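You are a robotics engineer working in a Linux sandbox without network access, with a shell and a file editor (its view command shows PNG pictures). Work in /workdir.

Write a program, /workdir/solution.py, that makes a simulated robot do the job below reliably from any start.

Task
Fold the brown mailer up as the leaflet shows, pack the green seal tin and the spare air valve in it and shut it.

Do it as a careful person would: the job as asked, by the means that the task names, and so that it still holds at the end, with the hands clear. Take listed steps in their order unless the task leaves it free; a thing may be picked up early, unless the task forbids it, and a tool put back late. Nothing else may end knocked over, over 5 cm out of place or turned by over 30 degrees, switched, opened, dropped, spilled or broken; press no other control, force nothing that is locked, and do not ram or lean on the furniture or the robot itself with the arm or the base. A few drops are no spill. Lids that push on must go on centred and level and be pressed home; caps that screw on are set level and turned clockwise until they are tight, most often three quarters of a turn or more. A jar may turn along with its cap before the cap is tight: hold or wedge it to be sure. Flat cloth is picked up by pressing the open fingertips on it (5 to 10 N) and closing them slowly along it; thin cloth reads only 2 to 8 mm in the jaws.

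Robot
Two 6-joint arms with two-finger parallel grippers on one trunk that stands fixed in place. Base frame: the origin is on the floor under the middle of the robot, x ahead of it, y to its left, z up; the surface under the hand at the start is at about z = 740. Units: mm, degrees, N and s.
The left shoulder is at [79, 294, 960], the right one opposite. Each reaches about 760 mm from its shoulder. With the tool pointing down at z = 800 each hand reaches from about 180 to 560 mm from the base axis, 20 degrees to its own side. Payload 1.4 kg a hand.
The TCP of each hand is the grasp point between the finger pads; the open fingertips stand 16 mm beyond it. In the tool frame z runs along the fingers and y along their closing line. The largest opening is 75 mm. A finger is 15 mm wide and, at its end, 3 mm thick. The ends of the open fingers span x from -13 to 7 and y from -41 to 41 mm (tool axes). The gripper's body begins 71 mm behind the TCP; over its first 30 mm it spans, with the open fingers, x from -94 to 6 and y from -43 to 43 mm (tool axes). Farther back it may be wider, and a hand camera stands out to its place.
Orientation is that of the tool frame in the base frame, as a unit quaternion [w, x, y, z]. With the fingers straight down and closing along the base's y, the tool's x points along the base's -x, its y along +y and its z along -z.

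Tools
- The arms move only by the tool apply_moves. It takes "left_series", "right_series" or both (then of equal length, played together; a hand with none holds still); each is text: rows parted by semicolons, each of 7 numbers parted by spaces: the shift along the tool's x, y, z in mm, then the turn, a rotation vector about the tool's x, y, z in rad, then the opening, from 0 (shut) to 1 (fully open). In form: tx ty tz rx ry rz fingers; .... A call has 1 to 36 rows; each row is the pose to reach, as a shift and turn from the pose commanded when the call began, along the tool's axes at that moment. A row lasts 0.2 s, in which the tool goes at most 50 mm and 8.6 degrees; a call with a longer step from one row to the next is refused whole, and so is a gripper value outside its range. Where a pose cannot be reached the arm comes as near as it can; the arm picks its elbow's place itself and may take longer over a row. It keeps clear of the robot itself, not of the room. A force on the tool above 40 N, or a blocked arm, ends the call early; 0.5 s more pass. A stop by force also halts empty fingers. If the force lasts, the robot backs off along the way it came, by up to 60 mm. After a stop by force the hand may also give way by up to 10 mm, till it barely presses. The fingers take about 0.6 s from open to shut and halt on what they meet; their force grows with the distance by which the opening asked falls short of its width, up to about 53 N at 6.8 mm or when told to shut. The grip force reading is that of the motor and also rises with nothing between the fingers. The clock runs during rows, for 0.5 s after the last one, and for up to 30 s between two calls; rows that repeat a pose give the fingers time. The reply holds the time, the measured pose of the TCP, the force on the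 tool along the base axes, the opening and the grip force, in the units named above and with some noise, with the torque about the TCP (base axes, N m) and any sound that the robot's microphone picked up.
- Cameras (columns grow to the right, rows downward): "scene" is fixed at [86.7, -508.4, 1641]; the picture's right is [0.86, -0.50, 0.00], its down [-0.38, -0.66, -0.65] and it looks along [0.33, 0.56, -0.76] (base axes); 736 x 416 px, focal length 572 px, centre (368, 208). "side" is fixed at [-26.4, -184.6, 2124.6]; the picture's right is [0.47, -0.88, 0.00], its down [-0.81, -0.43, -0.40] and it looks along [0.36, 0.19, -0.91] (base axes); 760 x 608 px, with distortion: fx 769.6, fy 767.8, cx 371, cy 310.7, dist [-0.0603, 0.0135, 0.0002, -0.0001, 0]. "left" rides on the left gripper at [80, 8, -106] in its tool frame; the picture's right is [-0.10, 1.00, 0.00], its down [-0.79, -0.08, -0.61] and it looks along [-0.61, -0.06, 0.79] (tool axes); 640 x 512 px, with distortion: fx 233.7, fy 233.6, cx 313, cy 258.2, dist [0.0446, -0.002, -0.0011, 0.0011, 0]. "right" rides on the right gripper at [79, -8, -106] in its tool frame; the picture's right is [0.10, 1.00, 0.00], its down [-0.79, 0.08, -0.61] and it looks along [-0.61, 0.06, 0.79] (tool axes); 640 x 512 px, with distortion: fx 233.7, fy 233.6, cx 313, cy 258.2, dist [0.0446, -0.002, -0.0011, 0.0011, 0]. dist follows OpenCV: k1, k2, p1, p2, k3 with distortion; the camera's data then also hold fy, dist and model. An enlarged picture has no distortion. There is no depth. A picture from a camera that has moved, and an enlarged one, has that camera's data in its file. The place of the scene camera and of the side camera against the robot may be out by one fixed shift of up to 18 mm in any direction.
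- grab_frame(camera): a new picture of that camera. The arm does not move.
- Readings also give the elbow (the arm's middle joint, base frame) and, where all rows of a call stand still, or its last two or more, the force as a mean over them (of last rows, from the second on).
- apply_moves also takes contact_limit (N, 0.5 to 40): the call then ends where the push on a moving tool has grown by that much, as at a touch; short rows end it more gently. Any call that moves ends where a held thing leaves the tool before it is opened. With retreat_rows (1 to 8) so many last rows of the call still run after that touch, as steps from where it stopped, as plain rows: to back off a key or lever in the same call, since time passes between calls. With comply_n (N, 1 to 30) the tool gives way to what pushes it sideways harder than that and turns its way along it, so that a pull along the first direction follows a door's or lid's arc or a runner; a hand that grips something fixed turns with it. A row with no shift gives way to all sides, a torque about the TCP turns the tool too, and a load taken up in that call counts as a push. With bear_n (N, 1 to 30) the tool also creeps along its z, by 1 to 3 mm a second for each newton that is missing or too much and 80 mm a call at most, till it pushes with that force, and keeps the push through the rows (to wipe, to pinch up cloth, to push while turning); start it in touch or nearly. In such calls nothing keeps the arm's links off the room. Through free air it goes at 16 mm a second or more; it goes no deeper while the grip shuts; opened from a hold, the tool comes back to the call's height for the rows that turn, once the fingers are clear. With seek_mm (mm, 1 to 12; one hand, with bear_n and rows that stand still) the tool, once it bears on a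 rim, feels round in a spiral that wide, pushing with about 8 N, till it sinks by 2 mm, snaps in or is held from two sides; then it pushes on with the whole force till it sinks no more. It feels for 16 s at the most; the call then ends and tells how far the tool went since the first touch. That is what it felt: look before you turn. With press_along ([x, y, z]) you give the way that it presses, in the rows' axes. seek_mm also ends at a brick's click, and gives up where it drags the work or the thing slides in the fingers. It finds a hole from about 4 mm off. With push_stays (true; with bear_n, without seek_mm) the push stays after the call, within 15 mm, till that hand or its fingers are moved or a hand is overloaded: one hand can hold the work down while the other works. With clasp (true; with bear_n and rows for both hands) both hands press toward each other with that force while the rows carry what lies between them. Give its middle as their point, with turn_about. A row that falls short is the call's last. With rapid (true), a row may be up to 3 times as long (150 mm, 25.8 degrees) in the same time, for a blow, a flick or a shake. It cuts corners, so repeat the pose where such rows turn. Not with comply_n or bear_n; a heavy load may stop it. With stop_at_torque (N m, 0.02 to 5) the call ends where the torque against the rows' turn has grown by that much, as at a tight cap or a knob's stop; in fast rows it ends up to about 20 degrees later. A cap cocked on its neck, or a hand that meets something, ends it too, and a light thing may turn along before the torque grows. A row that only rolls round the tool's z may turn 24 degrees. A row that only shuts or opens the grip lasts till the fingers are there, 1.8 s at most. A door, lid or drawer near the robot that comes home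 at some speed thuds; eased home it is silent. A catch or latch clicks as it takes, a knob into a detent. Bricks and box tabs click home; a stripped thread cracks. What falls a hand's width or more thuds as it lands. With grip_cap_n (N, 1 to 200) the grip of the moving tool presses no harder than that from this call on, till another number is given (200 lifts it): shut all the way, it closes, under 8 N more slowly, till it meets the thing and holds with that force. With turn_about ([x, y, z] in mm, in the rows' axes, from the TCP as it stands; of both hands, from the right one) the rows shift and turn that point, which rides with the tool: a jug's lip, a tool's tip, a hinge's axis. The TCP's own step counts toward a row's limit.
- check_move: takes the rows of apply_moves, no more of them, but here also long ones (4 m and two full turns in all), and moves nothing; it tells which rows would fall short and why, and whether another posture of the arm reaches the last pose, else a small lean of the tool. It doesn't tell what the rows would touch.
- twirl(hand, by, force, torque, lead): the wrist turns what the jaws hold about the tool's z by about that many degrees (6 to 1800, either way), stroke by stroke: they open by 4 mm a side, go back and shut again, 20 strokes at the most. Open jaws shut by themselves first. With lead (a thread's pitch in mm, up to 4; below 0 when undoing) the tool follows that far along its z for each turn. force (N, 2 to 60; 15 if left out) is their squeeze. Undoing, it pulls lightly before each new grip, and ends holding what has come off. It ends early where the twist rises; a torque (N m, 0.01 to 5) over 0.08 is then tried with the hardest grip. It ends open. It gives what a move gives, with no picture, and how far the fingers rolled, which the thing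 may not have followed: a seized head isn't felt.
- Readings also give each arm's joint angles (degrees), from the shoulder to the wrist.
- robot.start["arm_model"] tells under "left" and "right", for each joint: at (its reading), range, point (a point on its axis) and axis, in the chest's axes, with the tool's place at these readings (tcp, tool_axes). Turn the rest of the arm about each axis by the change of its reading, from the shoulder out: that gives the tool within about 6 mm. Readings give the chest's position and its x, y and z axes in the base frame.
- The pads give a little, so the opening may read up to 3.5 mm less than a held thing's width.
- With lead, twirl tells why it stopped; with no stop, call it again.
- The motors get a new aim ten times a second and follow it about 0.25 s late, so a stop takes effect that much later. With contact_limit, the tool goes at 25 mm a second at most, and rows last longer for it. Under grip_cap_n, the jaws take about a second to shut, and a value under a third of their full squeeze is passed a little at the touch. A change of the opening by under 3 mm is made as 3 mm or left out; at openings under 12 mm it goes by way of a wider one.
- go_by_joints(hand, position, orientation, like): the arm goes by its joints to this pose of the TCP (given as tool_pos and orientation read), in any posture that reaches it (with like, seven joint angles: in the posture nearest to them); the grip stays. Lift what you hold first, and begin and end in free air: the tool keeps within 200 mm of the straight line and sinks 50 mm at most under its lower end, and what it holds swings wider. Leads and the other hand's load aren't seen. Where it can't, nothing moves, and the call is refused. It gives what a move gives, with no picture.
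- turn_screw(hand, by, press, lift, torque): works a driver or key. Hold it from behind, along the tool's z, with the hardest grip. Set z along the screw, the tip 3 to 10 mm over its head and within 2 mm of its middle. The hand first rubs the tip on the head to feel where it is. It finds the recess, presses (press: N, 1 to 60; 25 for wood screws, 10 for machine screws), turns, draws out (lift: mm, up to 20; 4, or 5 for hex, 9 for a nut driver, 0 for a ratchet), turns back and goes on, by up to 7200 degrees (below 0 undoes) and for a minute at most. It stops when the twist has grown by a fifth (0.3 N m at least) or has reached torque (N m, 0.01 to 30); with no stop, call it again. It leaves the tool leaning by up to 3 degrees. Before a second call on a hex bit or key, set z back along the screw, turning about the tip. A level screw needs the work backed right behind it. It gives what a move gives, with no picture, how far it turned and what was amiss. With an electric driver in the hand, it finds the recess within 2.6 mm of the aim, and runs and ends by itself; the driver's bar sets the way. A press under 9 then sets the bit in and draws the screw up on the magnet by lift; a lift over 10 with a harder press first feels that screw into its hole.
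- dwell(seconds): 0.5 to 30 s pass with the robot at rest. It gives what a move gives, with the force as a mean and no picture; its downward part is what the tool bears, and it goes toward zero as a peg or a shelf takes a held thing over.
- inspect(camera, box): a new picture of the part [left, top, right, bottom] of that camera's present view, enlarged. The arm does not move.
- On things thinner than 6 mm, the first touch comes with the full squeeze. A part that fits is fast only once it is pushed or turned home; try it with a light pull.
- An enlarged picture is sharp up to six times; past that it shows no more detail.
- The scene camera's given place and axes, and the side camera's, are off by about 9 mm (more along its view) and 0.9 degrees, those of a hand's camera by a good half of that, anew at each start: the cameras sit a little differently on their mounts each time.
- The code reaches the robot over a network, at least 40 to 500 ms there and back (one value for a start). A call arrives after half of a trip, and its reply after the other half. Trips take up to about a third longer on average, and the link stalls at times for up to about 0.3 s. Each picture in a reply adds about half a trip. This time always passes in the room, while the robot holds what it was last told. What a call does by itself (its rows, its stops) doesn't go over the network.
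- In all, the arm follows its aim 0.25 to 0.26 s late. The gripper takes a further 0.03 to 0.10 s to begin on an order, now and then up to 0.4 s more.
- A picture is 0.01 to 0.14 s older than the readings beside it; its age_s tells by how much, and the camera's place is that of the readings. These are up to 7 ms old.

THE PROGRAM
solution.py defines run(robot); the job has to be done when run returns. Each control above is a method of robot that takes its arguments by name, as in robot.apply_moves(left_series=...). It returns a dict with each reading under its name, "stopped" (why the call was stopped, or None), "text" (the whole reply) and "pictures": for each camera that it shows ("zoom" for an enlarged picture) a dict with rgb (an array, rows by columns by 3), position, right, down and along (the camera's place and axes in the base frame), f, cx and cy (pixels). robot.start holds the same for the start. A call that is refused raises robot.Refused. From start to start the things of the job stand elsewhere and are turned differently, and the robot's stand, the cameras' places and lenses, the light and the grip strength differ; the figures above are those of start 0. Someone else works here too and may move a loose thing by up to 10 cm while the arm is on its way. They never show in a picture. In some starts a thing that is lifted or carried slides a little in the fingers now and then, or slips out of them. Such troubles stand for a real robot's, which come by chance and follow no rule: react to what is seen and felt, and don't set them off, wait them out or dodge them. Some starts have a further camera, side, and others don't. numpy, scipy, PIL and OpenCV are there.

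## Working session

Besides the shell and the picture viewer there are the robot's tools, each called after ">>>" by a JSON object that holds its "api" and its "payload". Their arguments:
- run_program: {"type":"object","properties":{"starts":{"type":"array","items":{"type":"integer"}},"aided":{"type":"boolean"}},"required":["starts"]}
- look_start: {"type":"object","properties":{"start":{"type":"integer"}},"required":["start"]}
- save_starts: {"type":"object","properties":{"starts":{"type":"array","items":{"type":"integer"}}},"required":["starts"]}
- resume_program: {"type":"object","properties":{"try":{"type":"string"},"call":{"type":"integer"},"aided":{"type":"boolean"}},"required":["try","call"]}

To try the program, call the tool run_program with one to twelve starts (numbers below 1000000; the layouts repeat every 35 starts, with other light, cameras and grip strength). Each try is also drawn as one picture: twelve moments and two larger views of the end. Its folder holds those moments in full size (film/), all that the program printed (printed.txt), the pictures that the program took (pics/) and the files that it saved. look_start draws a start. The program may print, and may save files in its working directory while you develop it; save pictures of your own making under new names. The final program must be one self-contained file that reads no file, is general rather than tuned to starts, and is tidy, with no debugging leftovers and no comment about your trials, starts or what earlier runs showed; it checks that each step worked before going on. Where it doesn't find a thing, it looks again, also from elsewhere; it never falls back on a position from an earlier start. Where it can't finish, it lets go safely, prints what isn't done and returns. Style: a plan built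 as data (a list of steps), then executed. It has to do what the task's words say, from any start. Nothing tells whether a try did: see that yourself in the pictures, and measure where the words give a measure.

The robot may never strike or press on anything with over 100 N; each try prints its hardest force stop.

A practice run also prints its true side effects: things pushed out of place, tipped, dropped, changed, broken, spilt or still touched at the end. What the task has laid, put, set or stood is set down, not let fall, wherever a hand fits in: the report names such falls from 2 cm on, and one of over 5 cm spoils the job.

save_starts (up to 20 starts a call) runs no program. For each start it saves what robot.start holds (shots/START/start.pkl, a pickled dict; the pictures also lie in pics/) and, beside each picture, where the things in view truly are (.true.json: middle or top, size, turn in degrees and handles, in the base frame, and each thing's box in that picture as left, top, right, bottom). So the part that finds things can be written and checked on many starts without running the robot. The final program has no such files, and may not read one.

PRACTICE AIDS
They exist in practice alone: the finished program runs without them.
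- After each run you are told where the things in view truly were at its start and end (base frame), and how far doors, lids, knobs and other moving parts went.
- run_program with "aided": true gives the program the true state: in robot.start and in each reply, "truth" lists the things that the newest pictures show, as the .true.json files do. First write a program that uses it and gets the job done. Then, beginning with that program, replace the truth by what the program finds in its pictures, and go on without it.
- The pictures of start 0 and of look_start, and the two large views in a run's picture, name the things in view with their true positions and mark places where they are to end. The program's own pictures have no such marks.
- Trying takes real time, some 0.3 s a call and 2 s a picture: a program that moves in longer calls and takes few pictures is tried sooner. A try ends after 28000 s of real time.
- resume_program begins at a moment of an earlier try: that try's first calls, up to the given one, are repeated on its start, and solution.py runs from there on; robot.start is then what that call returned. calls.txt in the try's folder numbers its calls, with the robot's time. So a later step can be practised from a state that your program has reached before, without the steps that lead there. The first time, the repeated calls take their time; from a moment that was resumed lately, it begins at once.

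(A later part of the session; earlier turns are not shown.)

View /workdir/v/s.png

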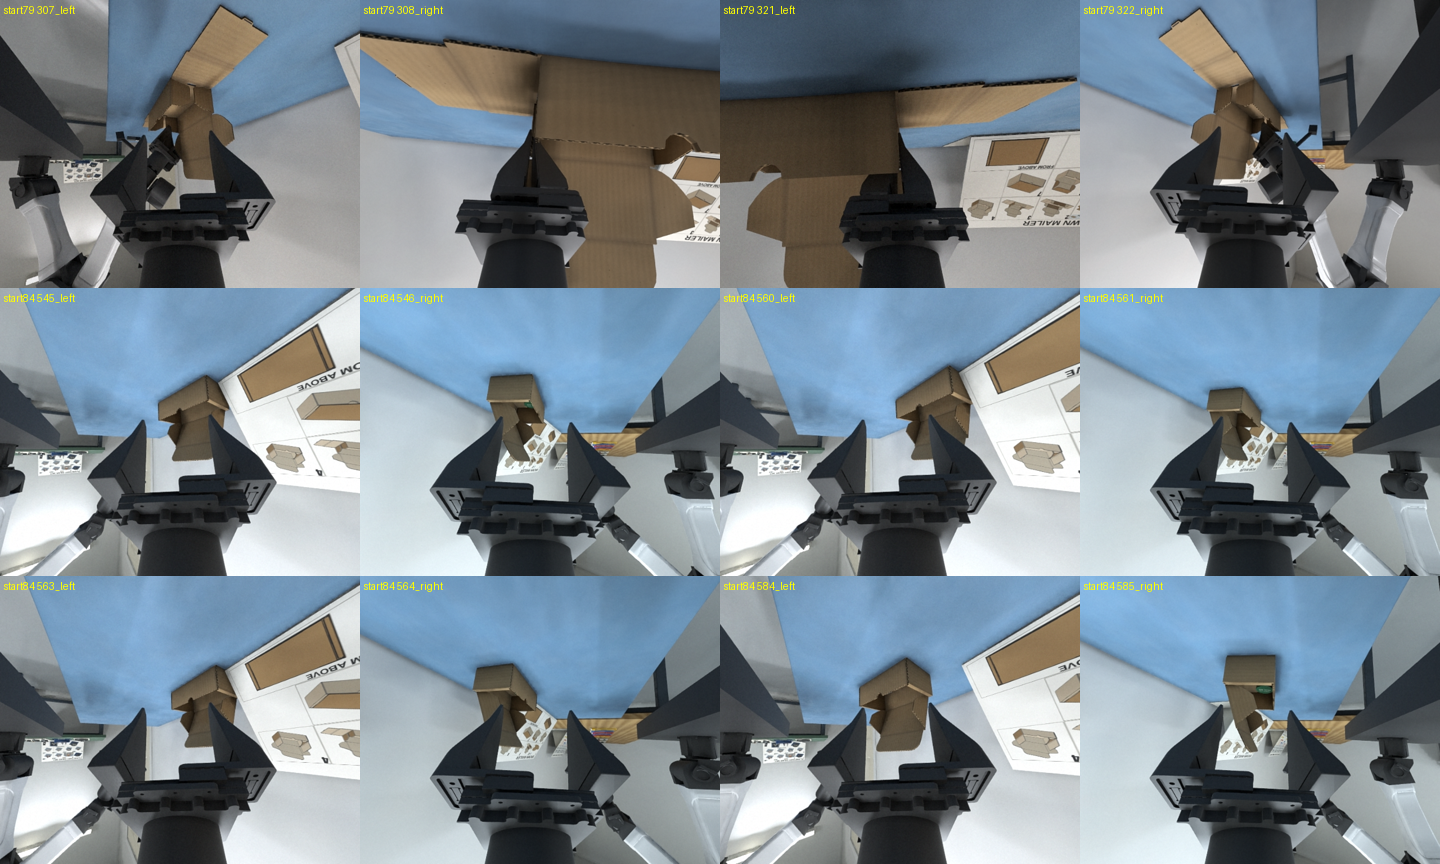

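```bash
cd /workdir; wc -l lib/*.py; cat lib/h_job.py
```

```text
    89 lib/a_math.py
   262 lib/b_arm.py
   174 lib/c_view.py
   197 lib/d_mailer.py
   129 lib/dev.py
    68 lib/e_eyes.py
   141 lib/f_poses.py
    93 lib/g_room.py
   870 lib/h_job.py
    55 lib/i_plan.py
  2078 total
# ---------------------------------------------------------------- the steps
# Each starts with free hands or with the hold that the step before has left, and raises Failed if its check fails.

CARRIER = {TIN: LEFT, VALVE: RIGHT}
GRIP_WIDTH = {TIN: (47, 56), VALVE: (19, 36)}
GRIP_OFFSET = {TIN: 6, VALVE: 10}
FULL_GRIP = 200
HELD_FRONT = 86
# Rows of the flap's angle, the fingers' outward lean, their opening and, if given, their push.
SIDE_RAISING = (30, 52, 0), (50, 52, 10), (70, 50, 25), (88, 48, 40)
SIDE_ROLLING = (20, 46, 40, 33), (45, 42, 42, 33), (70, 40, 44, 31), (95, 42, 48, 28)
SIDE_RETAKING = (22, 55, 55, 75), (42, 50, 55, 75), (60, 44, 52, 72), (75, 38, 47, 62), (88, 34, 42, 50)
SIDE_SETTING = (115, 34, 45, 28), (135, 22, 36, 29, 2), (160, 8, 22, 31, 1)


class Job:
    def __init__(self, robot):
        self.body = Body(robot)
        self.eyes = Eyes(self.body)
        self.move = self.body.move
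        self.mailer = self.holder = self.carried = self.room = None
        self.stations, self.seen, self.locked = {}, {}, []
        self.floor = 0.0

    # ---- looking

    def watch(self, *hands):
        """Brings these hands to where they overlook the mailer."""
        away = {hand: pose for hand in hands for pose in [lookout(hand, self.mailer)]
                if np.linalg.norm(pose.tip - self.body.pose(hand).tip) > 30 or self.body.gap(hand) < 70}
        if away:
            self.move(away, step=40, swing=True)
        for hand, pose in away.items():
            if np.linalg.norm(self.body.lag(hand)) > 18:
                self.body.jump(hand, pose)

    def locate(self, *loose, doubt=15):
        """Corrects the mailer's place, which may be so many millimetres out, and its loose creases from both hands' pictures."""
        self.follow()
        views = [self.eyes.look(hand) for hand in HANDS]
        fits = [fit_mailer(views, self.mailer, loose, doubt)]
        if fits[0][1] > 0.07 and doubt >= 15:
            fits.append(fit_mailer(views, search_mailer(views, self.mailer, loose), loose, doubt))
        fitted, misfit = min(fits, key=lambda fit: fit[1])
        require(misfit < 0.15, "the mailer does not look as it should")
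        self.mailer.place, self.mailer.angles = fitted.place, fitted.angles
        if self.holder:
            self.attach(self.holder[0])

    def likeliest(self, crease, *angles):
        """Takes for a crease the one of these angles that both hands' pictures bear out best."""
        m, views = self.mailer, [self.eyes.look(hand) for hand in HANDS]
        m.angles[crease] = max(angles, key=lambda angle: m.changed(np.r_[m.place, angle], [crease]).agreement(views))
        return m.angles[crease]

    def find_blank(self):
        """Finds the flat blank wherever it lies, first from the lookouts, then with the scene camera too."""
        self.watch(*HANDS)
        views = [self.eyes.look(hand) for hand in HANDS]
        for more in ([], ["scene"]):
            maps = [view.from_above(BOARD, 1.0 * view.card - view.table)[0] for view in views + [*map(self.eyes.grab, more)]]
            blank, share = match_blank(sum(maps), np.arange(0, 360, 4))
            if share > 0.9:
                self.mailer.place = blank.place
                return self.locate()
        raise Failed("the blank is not in view")

    def survey(self):
        """Finds table and blank, and calibrates both arms and their cameras on the blank."""
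        body, eyes = self.body, self.eyes
        eyes.sightings = []
        for hand in HANDS:
            body.arms[hand].calibration = np.zeros(len(CALIBRATION_SPREAD))
            body.jump(hand, pointing(vec(320, -220 * SIDE[hand], TABLE + 200), 180, 5))
        self.move({hand: body.aimed(hand).moved(gap=75) for hand in HANDS}, hold=2)
        views = [eyes.look(hand) for hand in HANDS] + [eyes.grab("scene")]
        edge = find_table(views)
        evidence = sum(view.from_above(BOARD, 1.0 * view.card - view.table)[0] for view in views)
        self.mailer, share = match_blank(evidence, np.arange(0, 360, 4))
        require(share > 0.6, "the blank is not in view")
        self.watch(*HANDS)
        for hand in HANDS:
            mounted = False
            for pose in calibration_tour(hand, *self.mailer.place[:2]):
                self.move({hand: pose}, step=40, swing=True, hold=1)
                view = eyes.look(hand)
                mounted = mounted or eyes.find_mount(hand, view)
                eyes.sight_blank(hand, view, self.mailer)
            self.watch(hand)
        for hand in HANDS:
            view = eyes.look(hand)
            eyes.sight_blank(hand, view, self.mailer)
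            misses = [miss for miss, sighting in zip(eyes.miss, eyes.sightings) if sighting[0] == hand]
            require(sum(miss < 3 for miss in misses) >= max(6, len(misses) - 1), "the pictures of the blank disagree")
            views.append(view)
        for name in CARRIER:
            found = Sighting.best(find_thing(view, name) for view in views)
            self.seen[name] = [found.centre] if found else []
        self.plan_stations(edge)

    def plan_stations(self, edge):
        for y, height in ((240, 170), (330, 210)):
            self.move({LEFT: pointing(vec(365, y, TABLE + height), 180, 28, 75)}, step=40, swing=True)
            leaflet = find_leaflet(self.eyes.look(LEFT), edge)
            if leaflet:
                self.room = Room(self.body.arms, edge, *leaflet)
                self.stations = {name: self.room.station(name) for name in STATIONS}
                return
        raise Failed("the leaflet is not in view")

    # ---- holding the mailer

    def attach(self, hand):
        pose = self.body.pose(hand)
        self.holder = hand, self.mailer.local(pose.tip), self.mailer.axes.T @ pose.R

    def holds(self, hand):
        return self.holder is not None and self.holder[0] == hand

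    def follow(self):
        """Takes the mailer's place from the hand that holds it."""
        if self.holder:
            (hand, tip, axes), m = self.holder, self.mailer
            pose = self.body.pose(hand)
            m.place[2] = wrap(heading(pose.R[:, 1]) - heading(axes[:, 1]))
            m.place[:2] = (pose.tip - m.axes @ tip)[:2]

    def stands_at(self, station):
        off = self.mailer.place - self.stations[station]
        return np.linalg.norm(off[:2]) < 20 and abs(wrap(off[2])) < 5

    def carry(self, station, lift=20):
        """Sets the held mailer down where the next step can reach it, and leans on it a little."""
        self.follow()
        (hand, tip, axes), start = self.holder, self.mailer.place
        way = self.stations[station] - start
        way[2] = wrap(way[2])

        def at(part, height, press=0):
            m = Mailer(start + part * way)
            return Pose(m.point(tip) + height * UP, m.axes @ axes, push=(0, 0, -press))

        parts = 0, 0.25, 0.5, 0.75, 1
        self.watch(OTHER[hand])
        self.move({hand: [at(part, lift) for part in parts] + [at(1, 10)],
                   OTHER[hand]: [lookout(OTHER[hand], Mailer(start + part * way)) for part in parts]}, step=20)
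        self.move({hand: [at(1, 1), at(1, 1, 5)]}, step=4)
        require(self.body.gap(hand) > 1, "the mailer has slipped")
        self.locate()

    def bring(self, station, *loose):
        """Moves the box by its front wall, unless it stands well where it is."""
        self.watch(*HANDS)
        self.locate(*loose)
        if not self.stands_at(station) and self.room.spare(station, self.mailer.place).min() < 25:
            self.hold_front(RIGHT)
            self.carry(station, 10)
            self.release_front()
            self.watch(RIGHT)
            self.locate(*loose)

    def present(self, hand):
        """Has the other hand hold the box where this one can work on its own side."""
        if self.holder and not self.stands_at(hand):
            self.carry(hand)
        (self.hold_side if OTHER[hand] in self.locked else self.hold_front)(OTHER[hand])
        if not self.stands_at(hand):
            self.carry(hand)

    def hold_front(self, hand):
        if self.holds(hand):
            return
        self.release_front()
        m = self.mailer
        self.watch(*HANDS)
        self.locate("back")
        angle = m.angles["front"]
        self.move({hand: front_grip(m, hand, angle, 50, up=100)}, step=35, swing=True)
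        self.move({hand: front_grip(m, hand, angle, 50)}, step=15)
        self.body.settle(hand)
        self.move({hand: front_grip(m, hand, angle, 0)}, hold=2, grip_cap_n=FULL_GRIP)
        require(1 < self.body.gap(hand) < 5, "the front wall is not in the jaws")
        self.move({hand: front_grip(m, hand, HELD_FRONT, press=9)}, step=10)
        m.angles["front"] = HELD_FRONT
        self.attach(hand)
        self.locate()

    def release_front(self, angle=88):
        if self.holder:
            self.follow()
            (hand, _, _), m, self.holder = self.holder, self.mailer, None
            lean = about(m.axes[:, 0], m.angles["front"] - angle)
            pose = self.body.pose(hand).turned(m.point(FRONT_CREASE), lean)
            m.angles["front"] = angle
            self.move({hand: pose}, step=10)
            self.move({hand: pose.moved(gap=36)}, hold=1)
            self.move({hand: [pose.moved(lean @ UP * 40), pose.moved(lean @ m.axes @ (30 * SIDE[hand], -25, 80))]}, step=25)

    def hold_side(self, hand):
        """Takes hold of a locked side wall."""
        if not self.holds(hand):
            self.watch(*HANDS)
            self.locate()
            self.move({hand: side_grip(self.mailer, hand, 100, 30, y=-56)}, step=30, swing=True)
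            self.grip_side(hand)
            self.attach(hand)

    def grip_side(self, hand):
        m = self.mailer
        self.move({hand: side_grip(m, hand, 36, 30)}, step=12, grip_cap_n=FULL_GRIP)
        self.body.settle(hand)
        self.move({hand: side_grip(m, hand, 36)}, hold=3, grip_cap_n=25)
        require(5 < self.body.gap(hand) < 14, "the side wall is not in the jaws")
        self.move({hand: side_grip(m, hand, 36, press=6)}, step=5)

    def release_side(self, hand):
        self.follow()
        self.holder, pose = None, self.body.pose(hand)
        self.move({hand: [pose, pose.moved(gap=30)]}, step=10, hold=2, grip_cap_n=FULL_GRIP)
        self.move({hand: pose.moved(self.mailer.axes @ (0, -20, 70))}, step=20)

    def let_go(self):
        """Lowers what is carried just over the table, opens both hands and draws them back along their fingers."""
        carrier, self.carried = self.carried, None
        if carrier and self.body.pose(carrier).tip[2] < TABLE + 55:
            pose = self.body.pose(carrier)
            self.move({carrier: Pose(vec(*pose.tip[:2], TABLE + 11), pose.R)}, step=8)
        self.follow()
        hands, self.holder = sorted(HANDS, key=lambda hand: self.body.arms[hand].push[2], reverse=True), None
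        for hand in hands:
            pose = self.body.pose(hand)
            if pose.tip[2] < TABLE + 230:
                self.move({hand: pose}, step=10)
                self.move({hand: pose.moved(gap=min(75, self.body.gap(hand) + 20))}, hold=2, grip_cap_n=FULL_GRIP)
                self.move({hand: pose.moved(25 * UP - 55 * pose.R[:, 2])}, step=15)

    # ---- the loose things

    def find(self, name):
        """Looks for a thing from above: where it was last seen, then all over its side of the table."""
        hand = CARRIER[name]
        spots = [(self.room.edge + x, -SIDE[hand] * y) for y in (300, 170, 450) for x in (80, 200, 330)]
        for spot in self.seen[name] + spots:
            for _ in range(3):
                toward = heading(self.body.arms[hand].shoulder[:2] - spot)
                poses = [pointing(vec(*spot, TABLE + 110) + level(toward) * (2 * lean - 30), toward, lean, 75)
                         for lean in (5, 10, 0, 15, -5, -10, *range(20, 75, 5))]
                pose = max(poses, key=lambda each: min(self.room.clearance(hand, each), 30))
                if self.room.clearance(hand, pose) < 0:
                    break
                self.move({hand: pose}, step=40, swing=True)
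                found = find_thing(self.eyes.look(hand), name)
                if not found:
                    break
                close, spot = np.linalg.norm(found.centre - spot) < 50, found.centre
                if close and found.whole:
                    self.seen[name] = [spot]
                    return found.centre, found.yaw
        raise Failed(f"the {name} is not in view")

    def best_grasp(self, name, centre, yaw, leans):
        """The camera's heading and the lean with which the thing can be taken; None if it is out of reach."""
        def spare(grasp):
            return min(self.room.clearance(CARRIER[name], pointing(vec(*centre, TABLE + height), *grasp)) for height in (9, 70))

        cameras = np.arange(90, 271, 15) if name == TIN else (yaw, yaw + 180)
        grasp = max(((camera, lean) for camera in cameras for lean in leans),
                    key=lambda each: min(spare(each), 35) - abs(each[1] - PACKING_LEAN) / 10 - 2 * cos(each[0]))
        return grasp if spare(grasp) > 12 else None

    def pull_nearer(self, name, centre):
        """Presses a fingertip on a thing that lies too far away to be gripped, and draws it toward the robot."""
        hand = CARRIER[name]
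        toward, goal = heading(self.body.arms[hand].shoulder[:2] - centre), centre + 130 * unit(self.parking(name) - centre)

        def at(lean, place, height, press=0):
            axes = frame(-level(toward) * sin(lean) - UP * cos(lean), level(toward + 90 * SIDE[hand]))
            return Pose(vec(*place, TABLE + height), axes, 0, push=(0, 0, -press))

        leans = [lean for lean in (45, 55, 62, 68)
                 if all(self.room.clearance(hand, at(lean, place, 20)) > 15 for place in (centre, goal))]
        require(leans, f"the {name} is out of reach")
        self.move({hand: at(leans[0], centre, 90)}, step=30, swing=True)
        self.move({hand: at(leans[0], centre, 38)}, step=10)
        self.body.settle(hand)
        stroke = (centre, 24), (centre, 19, 6), (goal, 19, 6), (goal, 22), (goal, 100)
        self.move({hand: [at(leans[0], *row) for row in stroke]}, step=8)
        self.seen[name] = [goal]

    def pick(self, name, leans):
        """Takes a thing off the table; gives the lean of the grasp."""
        hand = CARRIER[name]
        for _ in range(5):
            centre, yaw = self.find(name)
            grasp = self.best_grasp(name, centre, yaw, leans)
            if grasp is None:
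                self.pull_nearer(name, centre)
                continue

            def at(height, gap=None):
                return pointing(vec(*centre, TABLE + height) + GRIP_OFFSET[name] * level(grasp[0]), *grasp, gap)
< truncated lines 314-592 >
...and: grip(tipped, tipped, gap=0)}, hold=3, grip_cap_n=FULL_GRIP)
        require(1 < self.body.gap(hand) < 5, "the front wall is not in the jaws")
        self.move({hand: [grip(90 - 4 * part, tipped * part) for part in np.linspace(1, 0, 7)[1:]]}, step=15)
        m.tipped = False
        self.move({hand: [grip(angle, press=4) for angle in (100, 112, 124, 136, 147)]}, step=10)
        self.body.wait(8)
        self.move({hand: [grip(angle, press=2) for angle in (130, 115, 100)] + [grip(HELD_FRONT, press=6)]}, step=15)
        m.angles.update(front=HELD_FRONT, back=62)
        self.locate("back")
        self.attach(hand)
        self.carry(LEFT, 30)

    def fold_ears(self, hand):
        m = self.mailer
        self.present(hand)

        def front(angle, radius=37, height=36, force=0):
            return ear_pusher(m, hand, -1, angle, np.interp(angle, (0, 90), (12, 0)), 0, radius, height, force)

        def back_from_behind(angle):
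            forward = np.interp(angle, (0, 60), (10, 25))
            return ear_pusher(m, hand, 1, angle, forward, -95, 22 + 6 * sin(angle), 22 + 10 * sin(angle), 3.5)

        def back(angle, radius=31, force=0):
            return ear_pusher(m, hand, 1, angle, np.interp(angle, (20, 90), (38, 21)), 9, radius, 28, force)

        self.move({hand: front(-25, height=90)}, step=35, swing=True)
        self.move({hand: [front(-25)] + [front(angle, force=2) for angle in range(0, 141, 20)] + [front(168, force=4)]}, step=12)
        self.body.wait(5)
        self.move({hand: [front(130), front(100), front(65), front(55, 70, 70)]}, step=20)
        m.angles[hand + " front ear"] = 95
        self.follow()
        self.move({hand: [leaning(m, hand, (x, y, 22), 48, 10, -90) for x, y in ((185, 20), (170, 92), (112, 92))]}, step=20)
        self.move({hand: [back_from_behind(angle) for angle in range(0, 91, 18)]}, step=12)
        self.follow()
        self.move({hand: [leaning(m, hand, (165, 15, 40), 48, 30, -95), leaning(m, hand, (150, 48, 30), 48, 38, 5)]
                   + [back(angle, force=2.5) for angle in range(22, 163, 20)] + [back(180, force=4.5)]}, step=12)
        self.body.wait(7)
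        self.move({hand: [back(135, 26), back(100, 24), leaning(m, hand, (150, 20, 70), 48, 21, 10)]}, step=20)
        m.angles.update({hand + " back ear": 92, "back": 62})
        self.watch(hand)
        self.locate("back")

    def pinch_ears(self, hand, y, height, back=90):
        """Shuts the jaws on what stands of the ears at this spot."""
        m = self.mailer
        self.move({hand: ear_grip(m, hand, y - 10, 90, 44, back=back)}, step=30, swing=True)
        self.move({hand: ear_grip(m, hand, y, height, 44, back=back)}, step=12, grip_cap_n=FULL_GRIP)
        self.move({hand: ear_grip(m, hand, y, height, 16, back=back)}, hold=1)
        self.body.settle(hand)
        self.move({hand: ear_grip(m, hand, y, height, back=back)}, hold=3)
        require(1 < self.body.gap(hand) < 5, "the ear is not in the jaws")

    def square_walls(self, hand):
        """One hand draws the back wall upright by its ear; the other pinches both its ears, which holds both walls upright."""
        m, other = self.mailer, OTHER[hand]
        self.present(hand)
        back = m.angles["back"]
        self.pinch_ears(hand, 20, 38, back)
        self.move({hand: [ear_grip(m, hand, 20, 38, back=angle, press=2) for angle in np.linspace(back, 88, 4)[1:]]}, step=5)
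        m.angles["back"] = 87
        self.release_front()
        self.attach(hand)
        self.watch(other)
        for _ in range(3):
            self.locate("back")
            short = 87 - m.angles["back"]
            if abs(short) < 1.3:
                break
            self.move({hand: self.body.aimed(hand).turned(m.point(BACK_CREASE), about(m.axes[:, 0], short), push=(0, 0, -2))}, step=5)
            self.attach(hand)
        self.pinch_ears(other, 9, 26)
        self.move({other: self.body.pose(other).moved(push=(0, 0, -3))}, step=5)
        self.release_side(hand)
        self.attach(other)
        self.watch(hand)
        self.locate("back")
        require(m.angles["back"] > 84, "the back wall is not upright")

    def raise_side(self, hand):
        """Lifts the box to get a fingertip under the side flap, and pushes the flap upright."""
        m, other = self.mailer, OTHER[hand]
        self.present(hand)
        held = self.body.aimed(other)
        self.move({hand: straddle(m, hand, 250, 70, 52), other: held.moved(42 * UP)}, step=30, swing=True)
        self.move({hand: straddle(m, hand, 240, 12, 52)}, step=15)
        self.body.settle(hand)
        self.move({hand: straddle(m, hand, 200, 12, 52)}, step=10)
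        self.move({hand: side_raiser(m, hand, 11, 52, 0, 1), other: held.moved(10 * UP)}, step=7)
        self.move({hand: side_raiser(m, hand, 15, 52, 0, 1), other: held}, step=3)
        self.move({hand: [side_raiser(m, hand, *row) for row in SIDE_RAISING]}, step=10)

    def roll_side(self, hand):
        """Raises the side flap, and rolls its inner wall over the ears and down."""
        m = self.mailer
        self.raise_side(hand)
        self.move({hand: [side_roller(m, hand, *row) for row in SIDE_ROLLING]}, step=7)
        m.angles.update({hand + " outer": 89, hand + " top": 90, hand + " inner": 12, hand + " front ear": 89, hand + " back ear": 89})
        self.locate()
        self.set_side(hand)

    def set_side(self, hand):
        for row in SIDE_SETTING:
            self.move({hand: side_roller(self.mailer, hand, *row)}, step=4)
        self.mailer.angles.update({hand + " outer": 90, hand + " top": 85, hand + " inner": 95})

    def retake_side(self, hand):
        """Rolls a side in again that has sprung open."""
        m = self.mailer
        self.move({hand: side_retaker(m, hand, 26, 125, 55, 75)}, step=30, swing=True, grip_cap_n=FULL_GRIP)
        self.move({hand: [side_retaker(m, hand, *row) for row in SIDE_RETAKING] + [side_roller(m, hand, *SIDE_ROLLING[-1])]}, step=7)
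        self.set_side(hand)

    def straighten_walls(self, hand):
        """Draws the front wall upright while the other hand, with a slack pinch on its ears, does so for the back wall."""
        m, body, other = self.mailer, self.body, OTHER[hand]
        clear_of_front = front_grip(m, hand, 85, 40, up=75).moved(m.axes @ (35 * SIDE[hand], -10, 0))
        m.angles.update({hand + " outer": 42, hand + " top": 43, hand + " inner": 68})
        self.watch(hand)
        self.locate("back", hand + " outer")
        self.move({hand: clear_of_front}, step=35, swing=True)
        self.move({hand: front_grip(m, hand, 85, 40)}, step=15)
        body.settle(hand)
        self.move({hand: front_grip(m, hand, 85, 0)}, hold=2, grip_cap_n=FULL_GRIP)
        require(1 < body.gap(hand) < 5, "the front wall is not in the jaws")
        self.move({other: body.aimed(other)}, hold=3, grip_cap_n=4)
        upright = about(m.axes[:, 0], max(0, 87.5 - m.angles["back"]))
        self.move({hand: front_grip(m, hand, 90, press=6),
                   other: body.aimed(other).turned(m.point(BACK_CREASE), upright, push=(0, 0, -3))}, step=2, hold=3)
        self.move({other: body.aimed(other)}, hold=3, grip_cap_n=FULL_GRIP)
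        self.move({hand: [body.pose(hand), body.pose(hand).moved(gap=40)]}, hold=2)
        self.move({hand: clear_of_front}, step=15)
        m.angles["front"] = 88
        self.watch(hand)
        self.locate("back")

    def stroke_side(self, hand):
        """Squeezes the inner wall against the outer one and strokes it down in a slackening grip; tells whether its tab clicked."""
        m, body, clicks = self.mailer, self.body, self.body.clicks

        def grip(height, gap=0, press=0):
            return side_grip(m, hand, height, gap, press, 30, -12)

        for _ in range(5):
            self.move({hand: grip(31, 20)}, step=5, hold=1, grip_cap_n=FULL_GRIP)
            self.move({hand: grip(35)}, step=2, hold=3)
            if body.gap(hand) < 12:
                break
        require(6 < body.gap(hand) < 12, "the inner wall does not come up to the outer one")
        height = 32
        for squeeze in (16, 10, 7, 4):
            if body.clicks == clicks:
                height -= np.clip((28 - body.force(hand)[2]) / 4, 0, 4)
                self.move({hand: grip(height, press=7)}, step=1.5, hold=3, grip_cap_n=squeeze)
        self.move({hand: body.pose(hand).moved(gap=30)}, hold=3, grip_cap_n=FULL_GRIP)
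        return body.clicks > clicks

    def leave_side(self, hand):
        self.move({hand: self.body.aimed(hand).moved(self.mailer.axes @ (0, -42, 75))}, step=20)

    def lock_side(self, hand):
        """Clicks the rolled side in. Its tab finds the slot only while the front and back walls stand upright."""
        m, other = self.mailer, OTHER[hand]
        for attempt in range(6):
            if self.stroke_side(hand):
                break
            if attempt % 2 == 0 and not self.locked:
                self.leave_side(hand)
                self.straighten_walls(hand)
                self.retake_side(hand)
        else:
            raise Failed("the side wall's tab has not clicked")
        m.angles.update(front=89, back=90)
        self.locked.append(hand)
        if other in self.locked:
            self.leave_side(hand)
            self.carry("wings")
            self.release_side(other)
        else:
            self.grip_side(hand)
            self.release_side(other)
            self.attach(hand)
            self.watch(other)
            self.locate()

    def hold_lid(self, hand):
        """Pinches lid and flap together at their crease, and leans on the box through them."""
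        m = self.mailer
        self.bring("wings", "lid")
        self.move({hand: lid_grip(m, hand, 0, 50, 100, 45, 36)}, step=30, swing=True)
        self.move({hand: lid_grip(m, hand, 0, -8, 55, 35, 36)}, step=15)
        self.body.settle(hand)
        self.move({hand: lid_grip(m, hand, 0, -8, 55, 35, 0)}, hold=3, grip_cap_n=FULL_GRIP)
        require(1 < self.body.gap(hand) < 5, "the lid is not in the jaws")
        self.move({hand: lid_grip(m, hand, 0, -8, 55, 35, press=7)}, step=5)
        self.attach(hand)

    def fold_wing(self, hand):
        m, other = self.mailer, OTHER[hand]
        self.hold_lid(other)
        self.move({hand: wing_pusher(m, hand, 0, 90, 28)}, step=30, swing=True)
        self.follow()
        self.move({hand: wing_pusher(m, hand, 0, behind=28)}, step=15)
        self.move({hand: [wing_pusher(m, hand, angle, force=3) for angle in range(0, 161, 20)]}, step=10)
        self.body.wait(5)
        self.move({hand: [wing_pusher(m, hand, angle) for angle in (130, 100, 70)] + [wing_pusher(m, hand, 50, 80)]}, step=15)
        self.follow()
        self.holder = None
        self.move({other: lid_grip(m, other, 0, -8, 55, 35)}, step=5)
        self.move({other: lid_grip(m, other, 0, -8, 55, 35, 30)}, hold=2)
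        self.move({other: [lid_grip(m, other, 0, 50, 100, 45), lid_grip(m, other, 0, 40, 170, 45)]}, step=25)
        self.watch(*HANDS)
        require(self.likeliest(hand + " wing", 0, 15, 92) == 92, "the wing has sprung back")

    def fold_flap(self, hand):
        m = self.mailer
        self.bring("flap", "lid", "flap")

        def grip(angle, gap=None, press=0, up=24, x=30):
            return lid_grip(m, hand, angle, up, x, 30, gap, press)

        start = max(m.angles["flap"], 0)
        self.move({hand: grip(start, 36, up=65, x=70)}, step=30, swing=True)
        self.move({hand: grip(start, 36)}, step=15)
        self.body.settle(hand)
        self.move({hand: grip(start, 0)}, hold=3, grip_cap_n=FULL_GRIP)
        require(1 < self.body.gap(hand) < 5, "the flap is not in the jaws")
        self.move({hand: [grip(angle, press=8) for angle in np.linspace(start, 80, 5)]}, step=10)
        self.body.wait(3)
        self.move({hand: [grip(65, press=4), grip(50, press=2)]}, step=10)
        self.move({hand: grip(50, 24)}, hold=2)
        self.move({hand: grip(50, up=80, x=62)}, step=20)
        m.angles["flap"] = 46
        self.watch(hand)
        self.locate("lid", "flap")
        require(m.angles["flap"] > 30, "the flap springs back too far")

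    def tuck_flap(self, hand):
        """Wedges lid and flap in the jaws, and swings them down till the flap is behind the front wall.

        The lid is kept upright while the flap is bent: pressed on while it leans, it shoves the box away.
        """
        m, body = self.mailer, self.body
        m.angles.update(lid=min(m.angles["lid"], 20), flap=min(m.angles["flap"], 60))
        self.bring("flap", "lid", "flap")
        lid, flap = m.angles["lid"], m.angles["flap"]
        self.move({hand: roof_grip(m, hand, lid, flap, 44, above=25)}, step=25, swing=True)
        self.move({hand: roof_grip(m, hand, lid, flap, 44, above=4)}, step=10)
        body.settle(hand)
        self.move({hand: [roof_grip(m, hand, max(lid, row[0]), *row[1:], press=4)
                          for row in ((0, 68, 46), (0, 88, 48), (1, 105, 44), (4, 122))]}, step=6)
        m.angles.update(lid=14, flap=115)
        for enough in (111, 109, 107, 107):
            self.move({hand: body.aimed(hand).moved(gap=body.gap(hand) - 4, push=(0, 0, -4))}, hold=2)
            self.locate("lid", "flap")
            if m.angles["flap"] > enough:
                break
            require(m.angles["lid"] < lid + 42, "the lid gives way before the flap is bent")
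            self.move({hand: roof_grip(m, hand, max(lid, m.angles["lid"] - 12), 124, press=5)}, step=4)
            m.angles["flap"] = 116
        else:
            raise Failed("the flap does not bend far enough to pass the front wall")
        pose, hinge, lid, gap = body.pose(hand), m.point(LID_CREASE), m.angles["lid"], body.gap(hand)
        self.move({hand: [pose.turned(hinge, about(m.axes[:, 0], angle - lid), push=(0, 0, -3))
                          for angle in np.linspace(lid, 66, 6)[1:]]}, step=6)
        self.move({hand: [lid_pusher(m, hand, *row) for row in (
            (71, (66 - lid) / 2, gap, 3), (75, 5, gap + 2, 3), (82, 0, 44, 4), (90, 0, 48, 6))]}, step=5, hold=2)
        self.move({hand: body.aimed(hand).moved(60 * UP)}, step=15)
        m.angles.update(lid=84, flap=90)
        self.watch(hand)
        self.locate("lid", "flap")
        require(m.angles["lid"] > 70 and m.angles["flap"] > 80, "the flap is not behind the front wall")

    def press_lid(self, hand):
        m = self.mailer
        self.watch(*HANDS)
        self.locate("lid")

        def at(height, press=0):
            return m.tool(hand, (0, -25, height), (-0.4, 0.2, -1), (1, -1, 0), 0, (0, 0, -press))

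        self.move({hand: at(125)}, step=25, swing=True)
        self.move({hand: [at(68, 2), at(64, 5)]}, step=6, hold=2)
        self.move({hand: at(130)}, step=15)
        m.angles.update(lid=90, flap=89)
        self.watch(hand)
        self.body.wait(3)
        self.locate("lid")
        require(m.angles["lid"] > LID_SHUT - 2, "the lid does not stay shut")
```

```bash
cd /workdir; cat lib/i_plan.py; cat lib/b_arm.py
```

```text
# ---------------------------------------------------------------- the plan

@dataclass
class Step:
    name: str
    action: object
    arguments: tuple = ()
    tries: int = 3


PLAN = [
    Step("find the blank and calibrate", Job.survey),
    Step("make room: the valve", Job.clear, (VALVE,), 5),
    Step("make room: the tin", Job.clear, (TIN,), 5),
    Step("turn the blank", Job.turn_blank),
    Step("raise the back wall", Job.raise_back),
    Step("raise the front wall", Job.raise_front),
    Step("fold the left ears in", Job.fold_ears, (LEFT,)),
    Step("fold the right ears in", Job.fold_ears, (RIGHT,)),
    Step("hold both walls upright", Job.square_walls, (RIGHT,), 1),
    Step("roll the right side in", Job.roll_side, (RIGHT,), 1),
    Step("lock the right side", Job.lock_side, (RIGHT,), 1),
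    Step("roll the left side in", Job.roll_side, (LEFT,), 1),
    Step("lock the left side", Job.lock_side, (LEFT,), 1),
    Step("pack the valve", Job.pack, (VALVE, 33), 5),
    Step("pack the tin", Job.pack, (TIN, 25), 5),
    Step("fold the right wing", Job.fold_wing, (RIGHT,)),
    Step("fold the left wing", Job.fold_wing, (LEFT,)),
    Step("fold the tuck flap", Job.fold_flap, (RIGHT,)),
    Step("tuck the flap in", Job.tuck_flap, (RIGHT,)),
    Step("press the lid home", Job.press_lid, (RIGHT,)),
]


def carry_out(step, job, refusal):
    for _ in range(step.tries):
        try:
            step.action(job, *step.arguments)
            return True
        except (Failed, refusal) as trouble:
            print(f"{step.name}: {trouble}")
        try:
            job.let_go()
        except (Failed, refusal) as trouble:
            print(f"letting go: {trouble}")
    return False


def run(robot):
    job = Job(robot)
    for number, step in enumerate(PLAN):
        if not carry_out(step, job, robot.Refused):
            print("Not done:", "; ".join(rest.name for rest in PLAN[number:]))
            return
    print("The mailer is folded, packed and shut.")
# ---------------------------------------------------------------- the arms

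UPPER_ARM, FOREARM, WRIST_LINK, SHOULDER_OFFSET, ELBOW_BEND = 264.0, 252.2, 74.1, 20.0, 13.8
WRIST_IN_TOOL = vec(-44, 0, -166.2)
TIP = vec(-1, 0, 16)
JOINT_LOW, JOINT_HIGH = vec(-140, -80, 20, -86, -84, -115), vec(140, 116, 170, 86, 84, 115)
FRICTION_LAG = vec(0.0, 0.35, 0.35, 0.75, 0.65, 0.7)
STIFFNESS = vec(300, 200, 200, 17, 17, 12)
# Joint offsets (degrees), give of shoulder, elbow and wrist under weight, tool offset (mm).
CALIBRATION_SPREAD = vec(1, 1.5, 1.5, 2.5, 2.5, 3, 0.3, 0.6, 0.8, 1.5, 1.5, 1.5)


class Arm:
    """Kinematics of one arm, with what is known of its errors. Joint angles are in degrees."""

    def __init__(self, hand):
        self.hand = hand
        self.shoulder = vec(60, -300 * SIDE[hand], 960)
        self.calibration = np.zeros(len(CALIBRATION_SPREAD))
        self.mount = np.zeros(6)
        self.command = None
        self.adrift = False
        self.aim = None
        self.of = TIP
        self.push = np.zeros(3)
        self.opening = 1.0
        self.lead = np.zeros(6)
        self.trim = np.zeros(6)

    def solve(self, p, R):
        w = p + R @ WRIST_IN_TOOL - self.shoulder
        yaw = heading(w)
        out, across, z = level(yaw), level(yaw + 90), R[:, 2]
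        lean = np.degrees(np.arctan2(z @ out, z[2])) % 360
        side = np.degrees(np.arcsin(np.clip(z @ across, -1, 1)))
        r, h = w @ out - SHOULDER_OFFSET - WRIST_LINK * sin(lean), w[2] - WRIST_LINK * cos(lean)
        bend = (r * r + h * h - UPPER_ARM ** 2 - FOREARM ** 2) / (2 * UPPER_ARM * FOREARM)
        elbow = np.degrees(np.arccos(np.clip(bend, -1, 1)))
        lift = np.degrees(np.arctan2(r, h) - np.arctan2(FOREARM * sin(elbow), UPPER_ARM + FOREARM * cos(elbow)))
        x = out * cos(lean) - UP * sin(lean)
        roll = np.degrees(np.arctan2(R[:, 0] @ np.cross(z, x), R[:, 0] @ x))
        return vec(yaw, lift, elbow + ELBOW_BEND, lean - lift - elbow - ELBOW_BEND, side, roll)

    def chain(self, q):
        """The places of shoulder, elbow, forearm's end and wrist, and the tool's axes."""
        out, across = level(q[0]), level(q[0] + 90)
        points, lean = [self.shoulder + SHOULDER_OFFSET * out], q[1] + q[2] + q[3]
        for length, angle in ((UPPER_ARM, q[1]), (FOREARM, q[1] + q[2] - ELBOW_BEND), (WRIST_LINK, lean)):
            points.append(points[-1] + length * (out * sin(angle) + UP * cos(angle)))
        z = (out * sin(lean) + UP * cos(lean)) * cos(q[4]) + across * sin(q[4])
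        x = out * cos(lean) - UP * sin(lean)
        x = x * cos(q[5]) + np.cross(z, x) * sin(q[5])
        return np.array(points), np.c_[x, np.cross(z, x), z]

    def forward(self, q):
        points, R = self.chain(q)
        return points[3] - R @ WRIST_IN_TOOL, R

    def error(self, q, calibration):
        points, R = self.chain(q)
        reach = (np.r_[points, [points[3] + 56 * R[:, 2]]] @ level(q[0])) / 100
        load = [sum(mass * (reach[at] - reach[joint]) for at, mass in ((1, 1.0), (2, 0.8), (4, 1.0)) if at > joint)
                for joint in range(3)]
        return calibration[:6] + np.r_[0, calibration[6:9] * (load - vec(10, 4, 0)), 0, 0]

    def true_pose(self, q, calibration=None):
        """Where the tool really is when the motors read q."""
        calibration = self.calibration if calibration is None else calibration
        p, R = self.forward(q + self.error(q, calibration))
        return p + R @ calibration[9:], R

    def motors(self, p, R):
        """The motor readings at which the tool really is at this pose."""
        q = self.solve(p - R @ self.calibration[9:], R)
        return q - self.error(q - self.calibration[:6], self.calibration)

    def strain(self, q, push, of):
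        """How far the soft joints must be sent beyond q for a point of the tool to push with this force."""
        if not push.any():
            return np.zeros(6)
        tips = np.array([p + R @ of for p, R in map(self.forward, [q, *(q + 0.1 * np.eye(6))])])
        torque = (tips[1:] - tips[0]) @ push / 1000 / np.radians(0.1)
        return np.degrees(torque / STIFFNESS)


class Pose:
    """A tool pose in the base frame, the fingers' opening in mm (None keeps it) and the fingertip's push in N."""

    def __init__(self, point, axes, gap=None, of=TIP, push=(0, 0, 0)):
        self.p, self.R, self.gap, self.of, self.push = point - axes @ of, axes, gap, of, vec(*push)

    def at(self, of):
        return self.p + self.R @ of

    @property
    def tip(self):
        return self.at(self.of)

    def moved(self, shift=(0, 0, 0), gap=None, push=(0, 0, 0)):
        return Pose(self.tip + shift, self.R, self.gap if gap is None else gap, self.of, push)

    def turned(self, centre, rotation, gap=None, push=(0, 0, 0)):
        return Pose(centre + rotation @ (self.tip - centre), rotation @ self.R, gap, self.of, push)


class Body:
    """Moves both arms through true poses and keeps their readings."""

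    def __init__(self, robot):
        self.robot = robot
        self.arms = {hand: Arm(hand) for hand in HANDS}
        self.reply = robot.start
        self.clicks = 0
        for hand, arm in self.arms.items():
            arm.opening = self.gap(hand) / 75
            self.resync(hand)

    def reading(self, hand):
        w, x, y, z = self.reply[hand + "_orientation"]
        return vec(*self.reply[hand + "_tool_pos"]), Rotation.from_quat([x, y, z, w]).as_matrix()

    def joints(self, hand):
        return self.arms[hand].solve(*self.reading(hand))

    def pose(self, hand):
        arm = self.arms[hand]
        p, R = arm.true_pose(self.joints(hand))
        return Pose(p + R @ arm.of, R, of=arm.of)

    def aimed(self, hand):
        arm = self.arms[hand]
        p, R = arm.true_pose(arm.aim)
        return Pose(p + R @ arm.of, R, of=arm.of, push=arm.push)

    def lag(self, hand):
        """How far the fingertip stands from where it was sent."""
        return self.pose(hand).tip - self.aimed(hand).tip

    def gap(self, hand):
        return self.reply[hand + "_finger_gap"]

    def force(self, hand):
        return vec(*self.reply[hand + "_wrist_force"])

    def resync(self, hand):
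        """Takes the measured pose for the commanded one, as the robot does with both hands after any stop."""
        arm = self.arms[hand]
        arm.command, arm.aim = self.reading(hand), self.joints(hand)
        arm.lead, arm.push, arm.adrift = np.zeros(6), np.zeros(3), True

    def jump(self, hand, pose):
        """Goes to a pose in free air by the joints, which also fixes the commanded pose."""
        arm = self.arms[hand]
        q = arm.motors(pose.p, pose.R)
        p, R = arm.forward(q)
        x, y, z, w = Rotation.from_matrix(R).as_quat()
        self.take(self.robot.go_by_joints(hand=hand, position=[float(v) for v in p],
                                          orientation=[float(v) for v in (w, x, y, z)]))
        arm.command, arm.aim, arm.lead, arm.push, arm.adrift = (p, R), q, np.zeros(6), np.zeros(3), False

    def rows(self, paths, step, swing):
        """Cuts the paths into rows of joint angles and openings, played together."""
        now = {hand: (self.aimed(hand), self.arms[hand].opening) for hand in paths}
        rows = {hand: [] for hand in paths}
        for i in range(max(map(len, paths.values()))):
            legs, count = {}, 1
            for hand, path in paths.items():
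                (a, opening), b, arm = now[hand], path[min(i, len(path) - 1)], self.arms[hand]
                qa, qb = arm.motors(a.p, a.R), arm.motors(b.p, b.R)
                turned = rotvec(a.R.T @ b.R)
                way, angle = np.linalg.norm(b.tip - a.at(b.of)), np.degrees(np.linalg.norm(turned))
                if swing:
                    stations = [arm.forward(qa + f * (qb - qa)) for f in np.linspace(0, 1, 7)]
                    way = 6 * max(np.linalg.norm(v[0] - u[0]) for u, v in zip(stations, stations[1:]))
                    angle = 6 * np.degrees(max(np.linalg.norm(rotvec(u[1].T @ v[1])) for u, v in zip(stations, stations[1:])))
                change = np.linalg.norm(b.push - a.push)
                count = max(count, int(np.ceil(max(way / step, angle / 6.5, change / (4 + step / 4)))))
                now[hand] = b, opening if b.gap is None else b.gap / 75
                legs[hand] = a, b, qa, qb, turned, opening
            for hand, (a, b, qa, qb, turned, opening) in legs.items():
                for f in np.arange(1, count + 1) / count:
                    at = Pose(a.at(b.of) + f * (b.tip - a.at(b.of)), a.R @ turn(f * turned), of=b.of)
                    p, R = at.p, at.R
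                    if swing:
                        p, R = self.arms[hand].true_pose(qa + f * (qb - qa))
                        p = p + UP * max(0, (at.tip - p - R @ b.of)[2])
                    q = self.arms[hand].motors(p, R)
                    rows[hand].append((q, opening + f * (now[hand][1] - opening), a.push + f * (b.push - a.push), b.of))
        return rows

    def move(self, paths, step=25, swing=False, hold=0, **options):
        """Leads the fingertips along straight lines or, with swing, by the joints but no lower than those lines."""
        paths = {hand: path if isinstance(path, list) else [path] for hand, path in paths.items()}
        for hand in paths:
            if swing and self.arms[hand].adrift and not self.arms[hand].push.any():
                with suppress(self.robot.Refused):
                    self.jump(hand, self.pose(hand))
        rows = {hand: row + row[-1:] * hold for hand, row in self.rows(paths, step, swing).items()}
        sent = {}
        for hand, row in rows.items():
            arm, sent[hand] = self.arms[hand], []
            before, lead = arm.aim, arm.lead
            for q, opening, push, arm.of in row:
                lead = np.clip(lead + 3 * (q - before), -FRICTION_LAG, FRICTION_LAG)
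                sent[hand].append((arm.forward(q + lead + arm.trim + arm.strain(q, push, arm.of)), opening, q, lead, push))
                before = q
        self.play(sent, options)

    def play(self, sent, options):
        while any(sent.values()):
            count = min(36, *map(len, sent.values()))
            for hand, row in sent.items():
                R0 = self.arms[hand].command[1]
                count = min([count] + [i for i in range(1, count) if np.trace(R0.T @ row[i][0][1]) < -0.6])
            series = {}
            for hand, row in sent.items():
                p0, R0 = self.arms[hand].command
                lines, last = [], (p0, R0)
                for (p, R), opening, *_ in row[:count]:
                    shift, turned = p - last[0], rotvec(last[1].T @ R)
                    part = min(1, 49 / (np.linalg.norm(shift) + 1e-9), 0.148 / (np.linalg.norm(turned) + 1e-9))
                    last = last[0] + part * shift, last[1] @ turn(part * turned)
                    numbers = *(R0.T @ (last[0] - p0)), *rotvec(R0.T @ last[1]), np.clip(opening, 0, 1)
                    lines.append(" ".join(f"{v:.5f}" for v in numbers))
                series[hand + "_series"] = "; ".join(lines)
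                arm = self.arms[hand]
                arm.command, (_, arm.opening, arm.aim, arm.lead, arm.push) = last, row[count - 1]
            self.take(self.robot.apply_moves(**series, **options))
            for hand in sent:
                self.arms[hand].adrift |= hand + " hand out of reach" in self.reply["text"]
            stopped = self.reply["stopped"]
            if stopped:
                idle = {hand: [(arm.command, arm.opening, arm.aim, arm.lead, arm.push)]
                        for hand, arm in self.arms.items() if hand not in sent}
                for hand in HANDS:
                    self.resync(hand)
                self.play(idle, {})
                require("held thing" in stopped, stopped)
                count = max(1, min(count, int(stopped.split("row ")[1].split()[0])))
            sent = {hand: row[count:] for hand, row in sent.items()}

    def take(self, reply):
        self.reply = reply
        self.clicks += any("heard" in line and "click" in line for line in reply["text"].splitlines())

    def wait(self, seconds):
        self.take(self.robot.dwell(seconds=seconds))

    def settle(self, *hands):
        """Corrects the commands till the free fingertips stand where they were sent; what friction can't explain is kept as trim."""
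        for _ in range(4):
            off = [hand for hand in hands if np.linalg.norm(self.lag(hand)) > 1.3]
            if not off:
                return
            for hand in off:
                arm = self.arms[hand]
                wanted = arm.lead + 0.9 * (arm.aim - self.joints(hand))
                arm.lead = np.clip(wanted, -FRICTION_LAG, FRICTION_LAG)
                arm.trim = np.clip(arm.trim + wanted - arm.lead, -2.5, 2.5)
            self.move({hand: self.aimed(hand) for hand in off})
```

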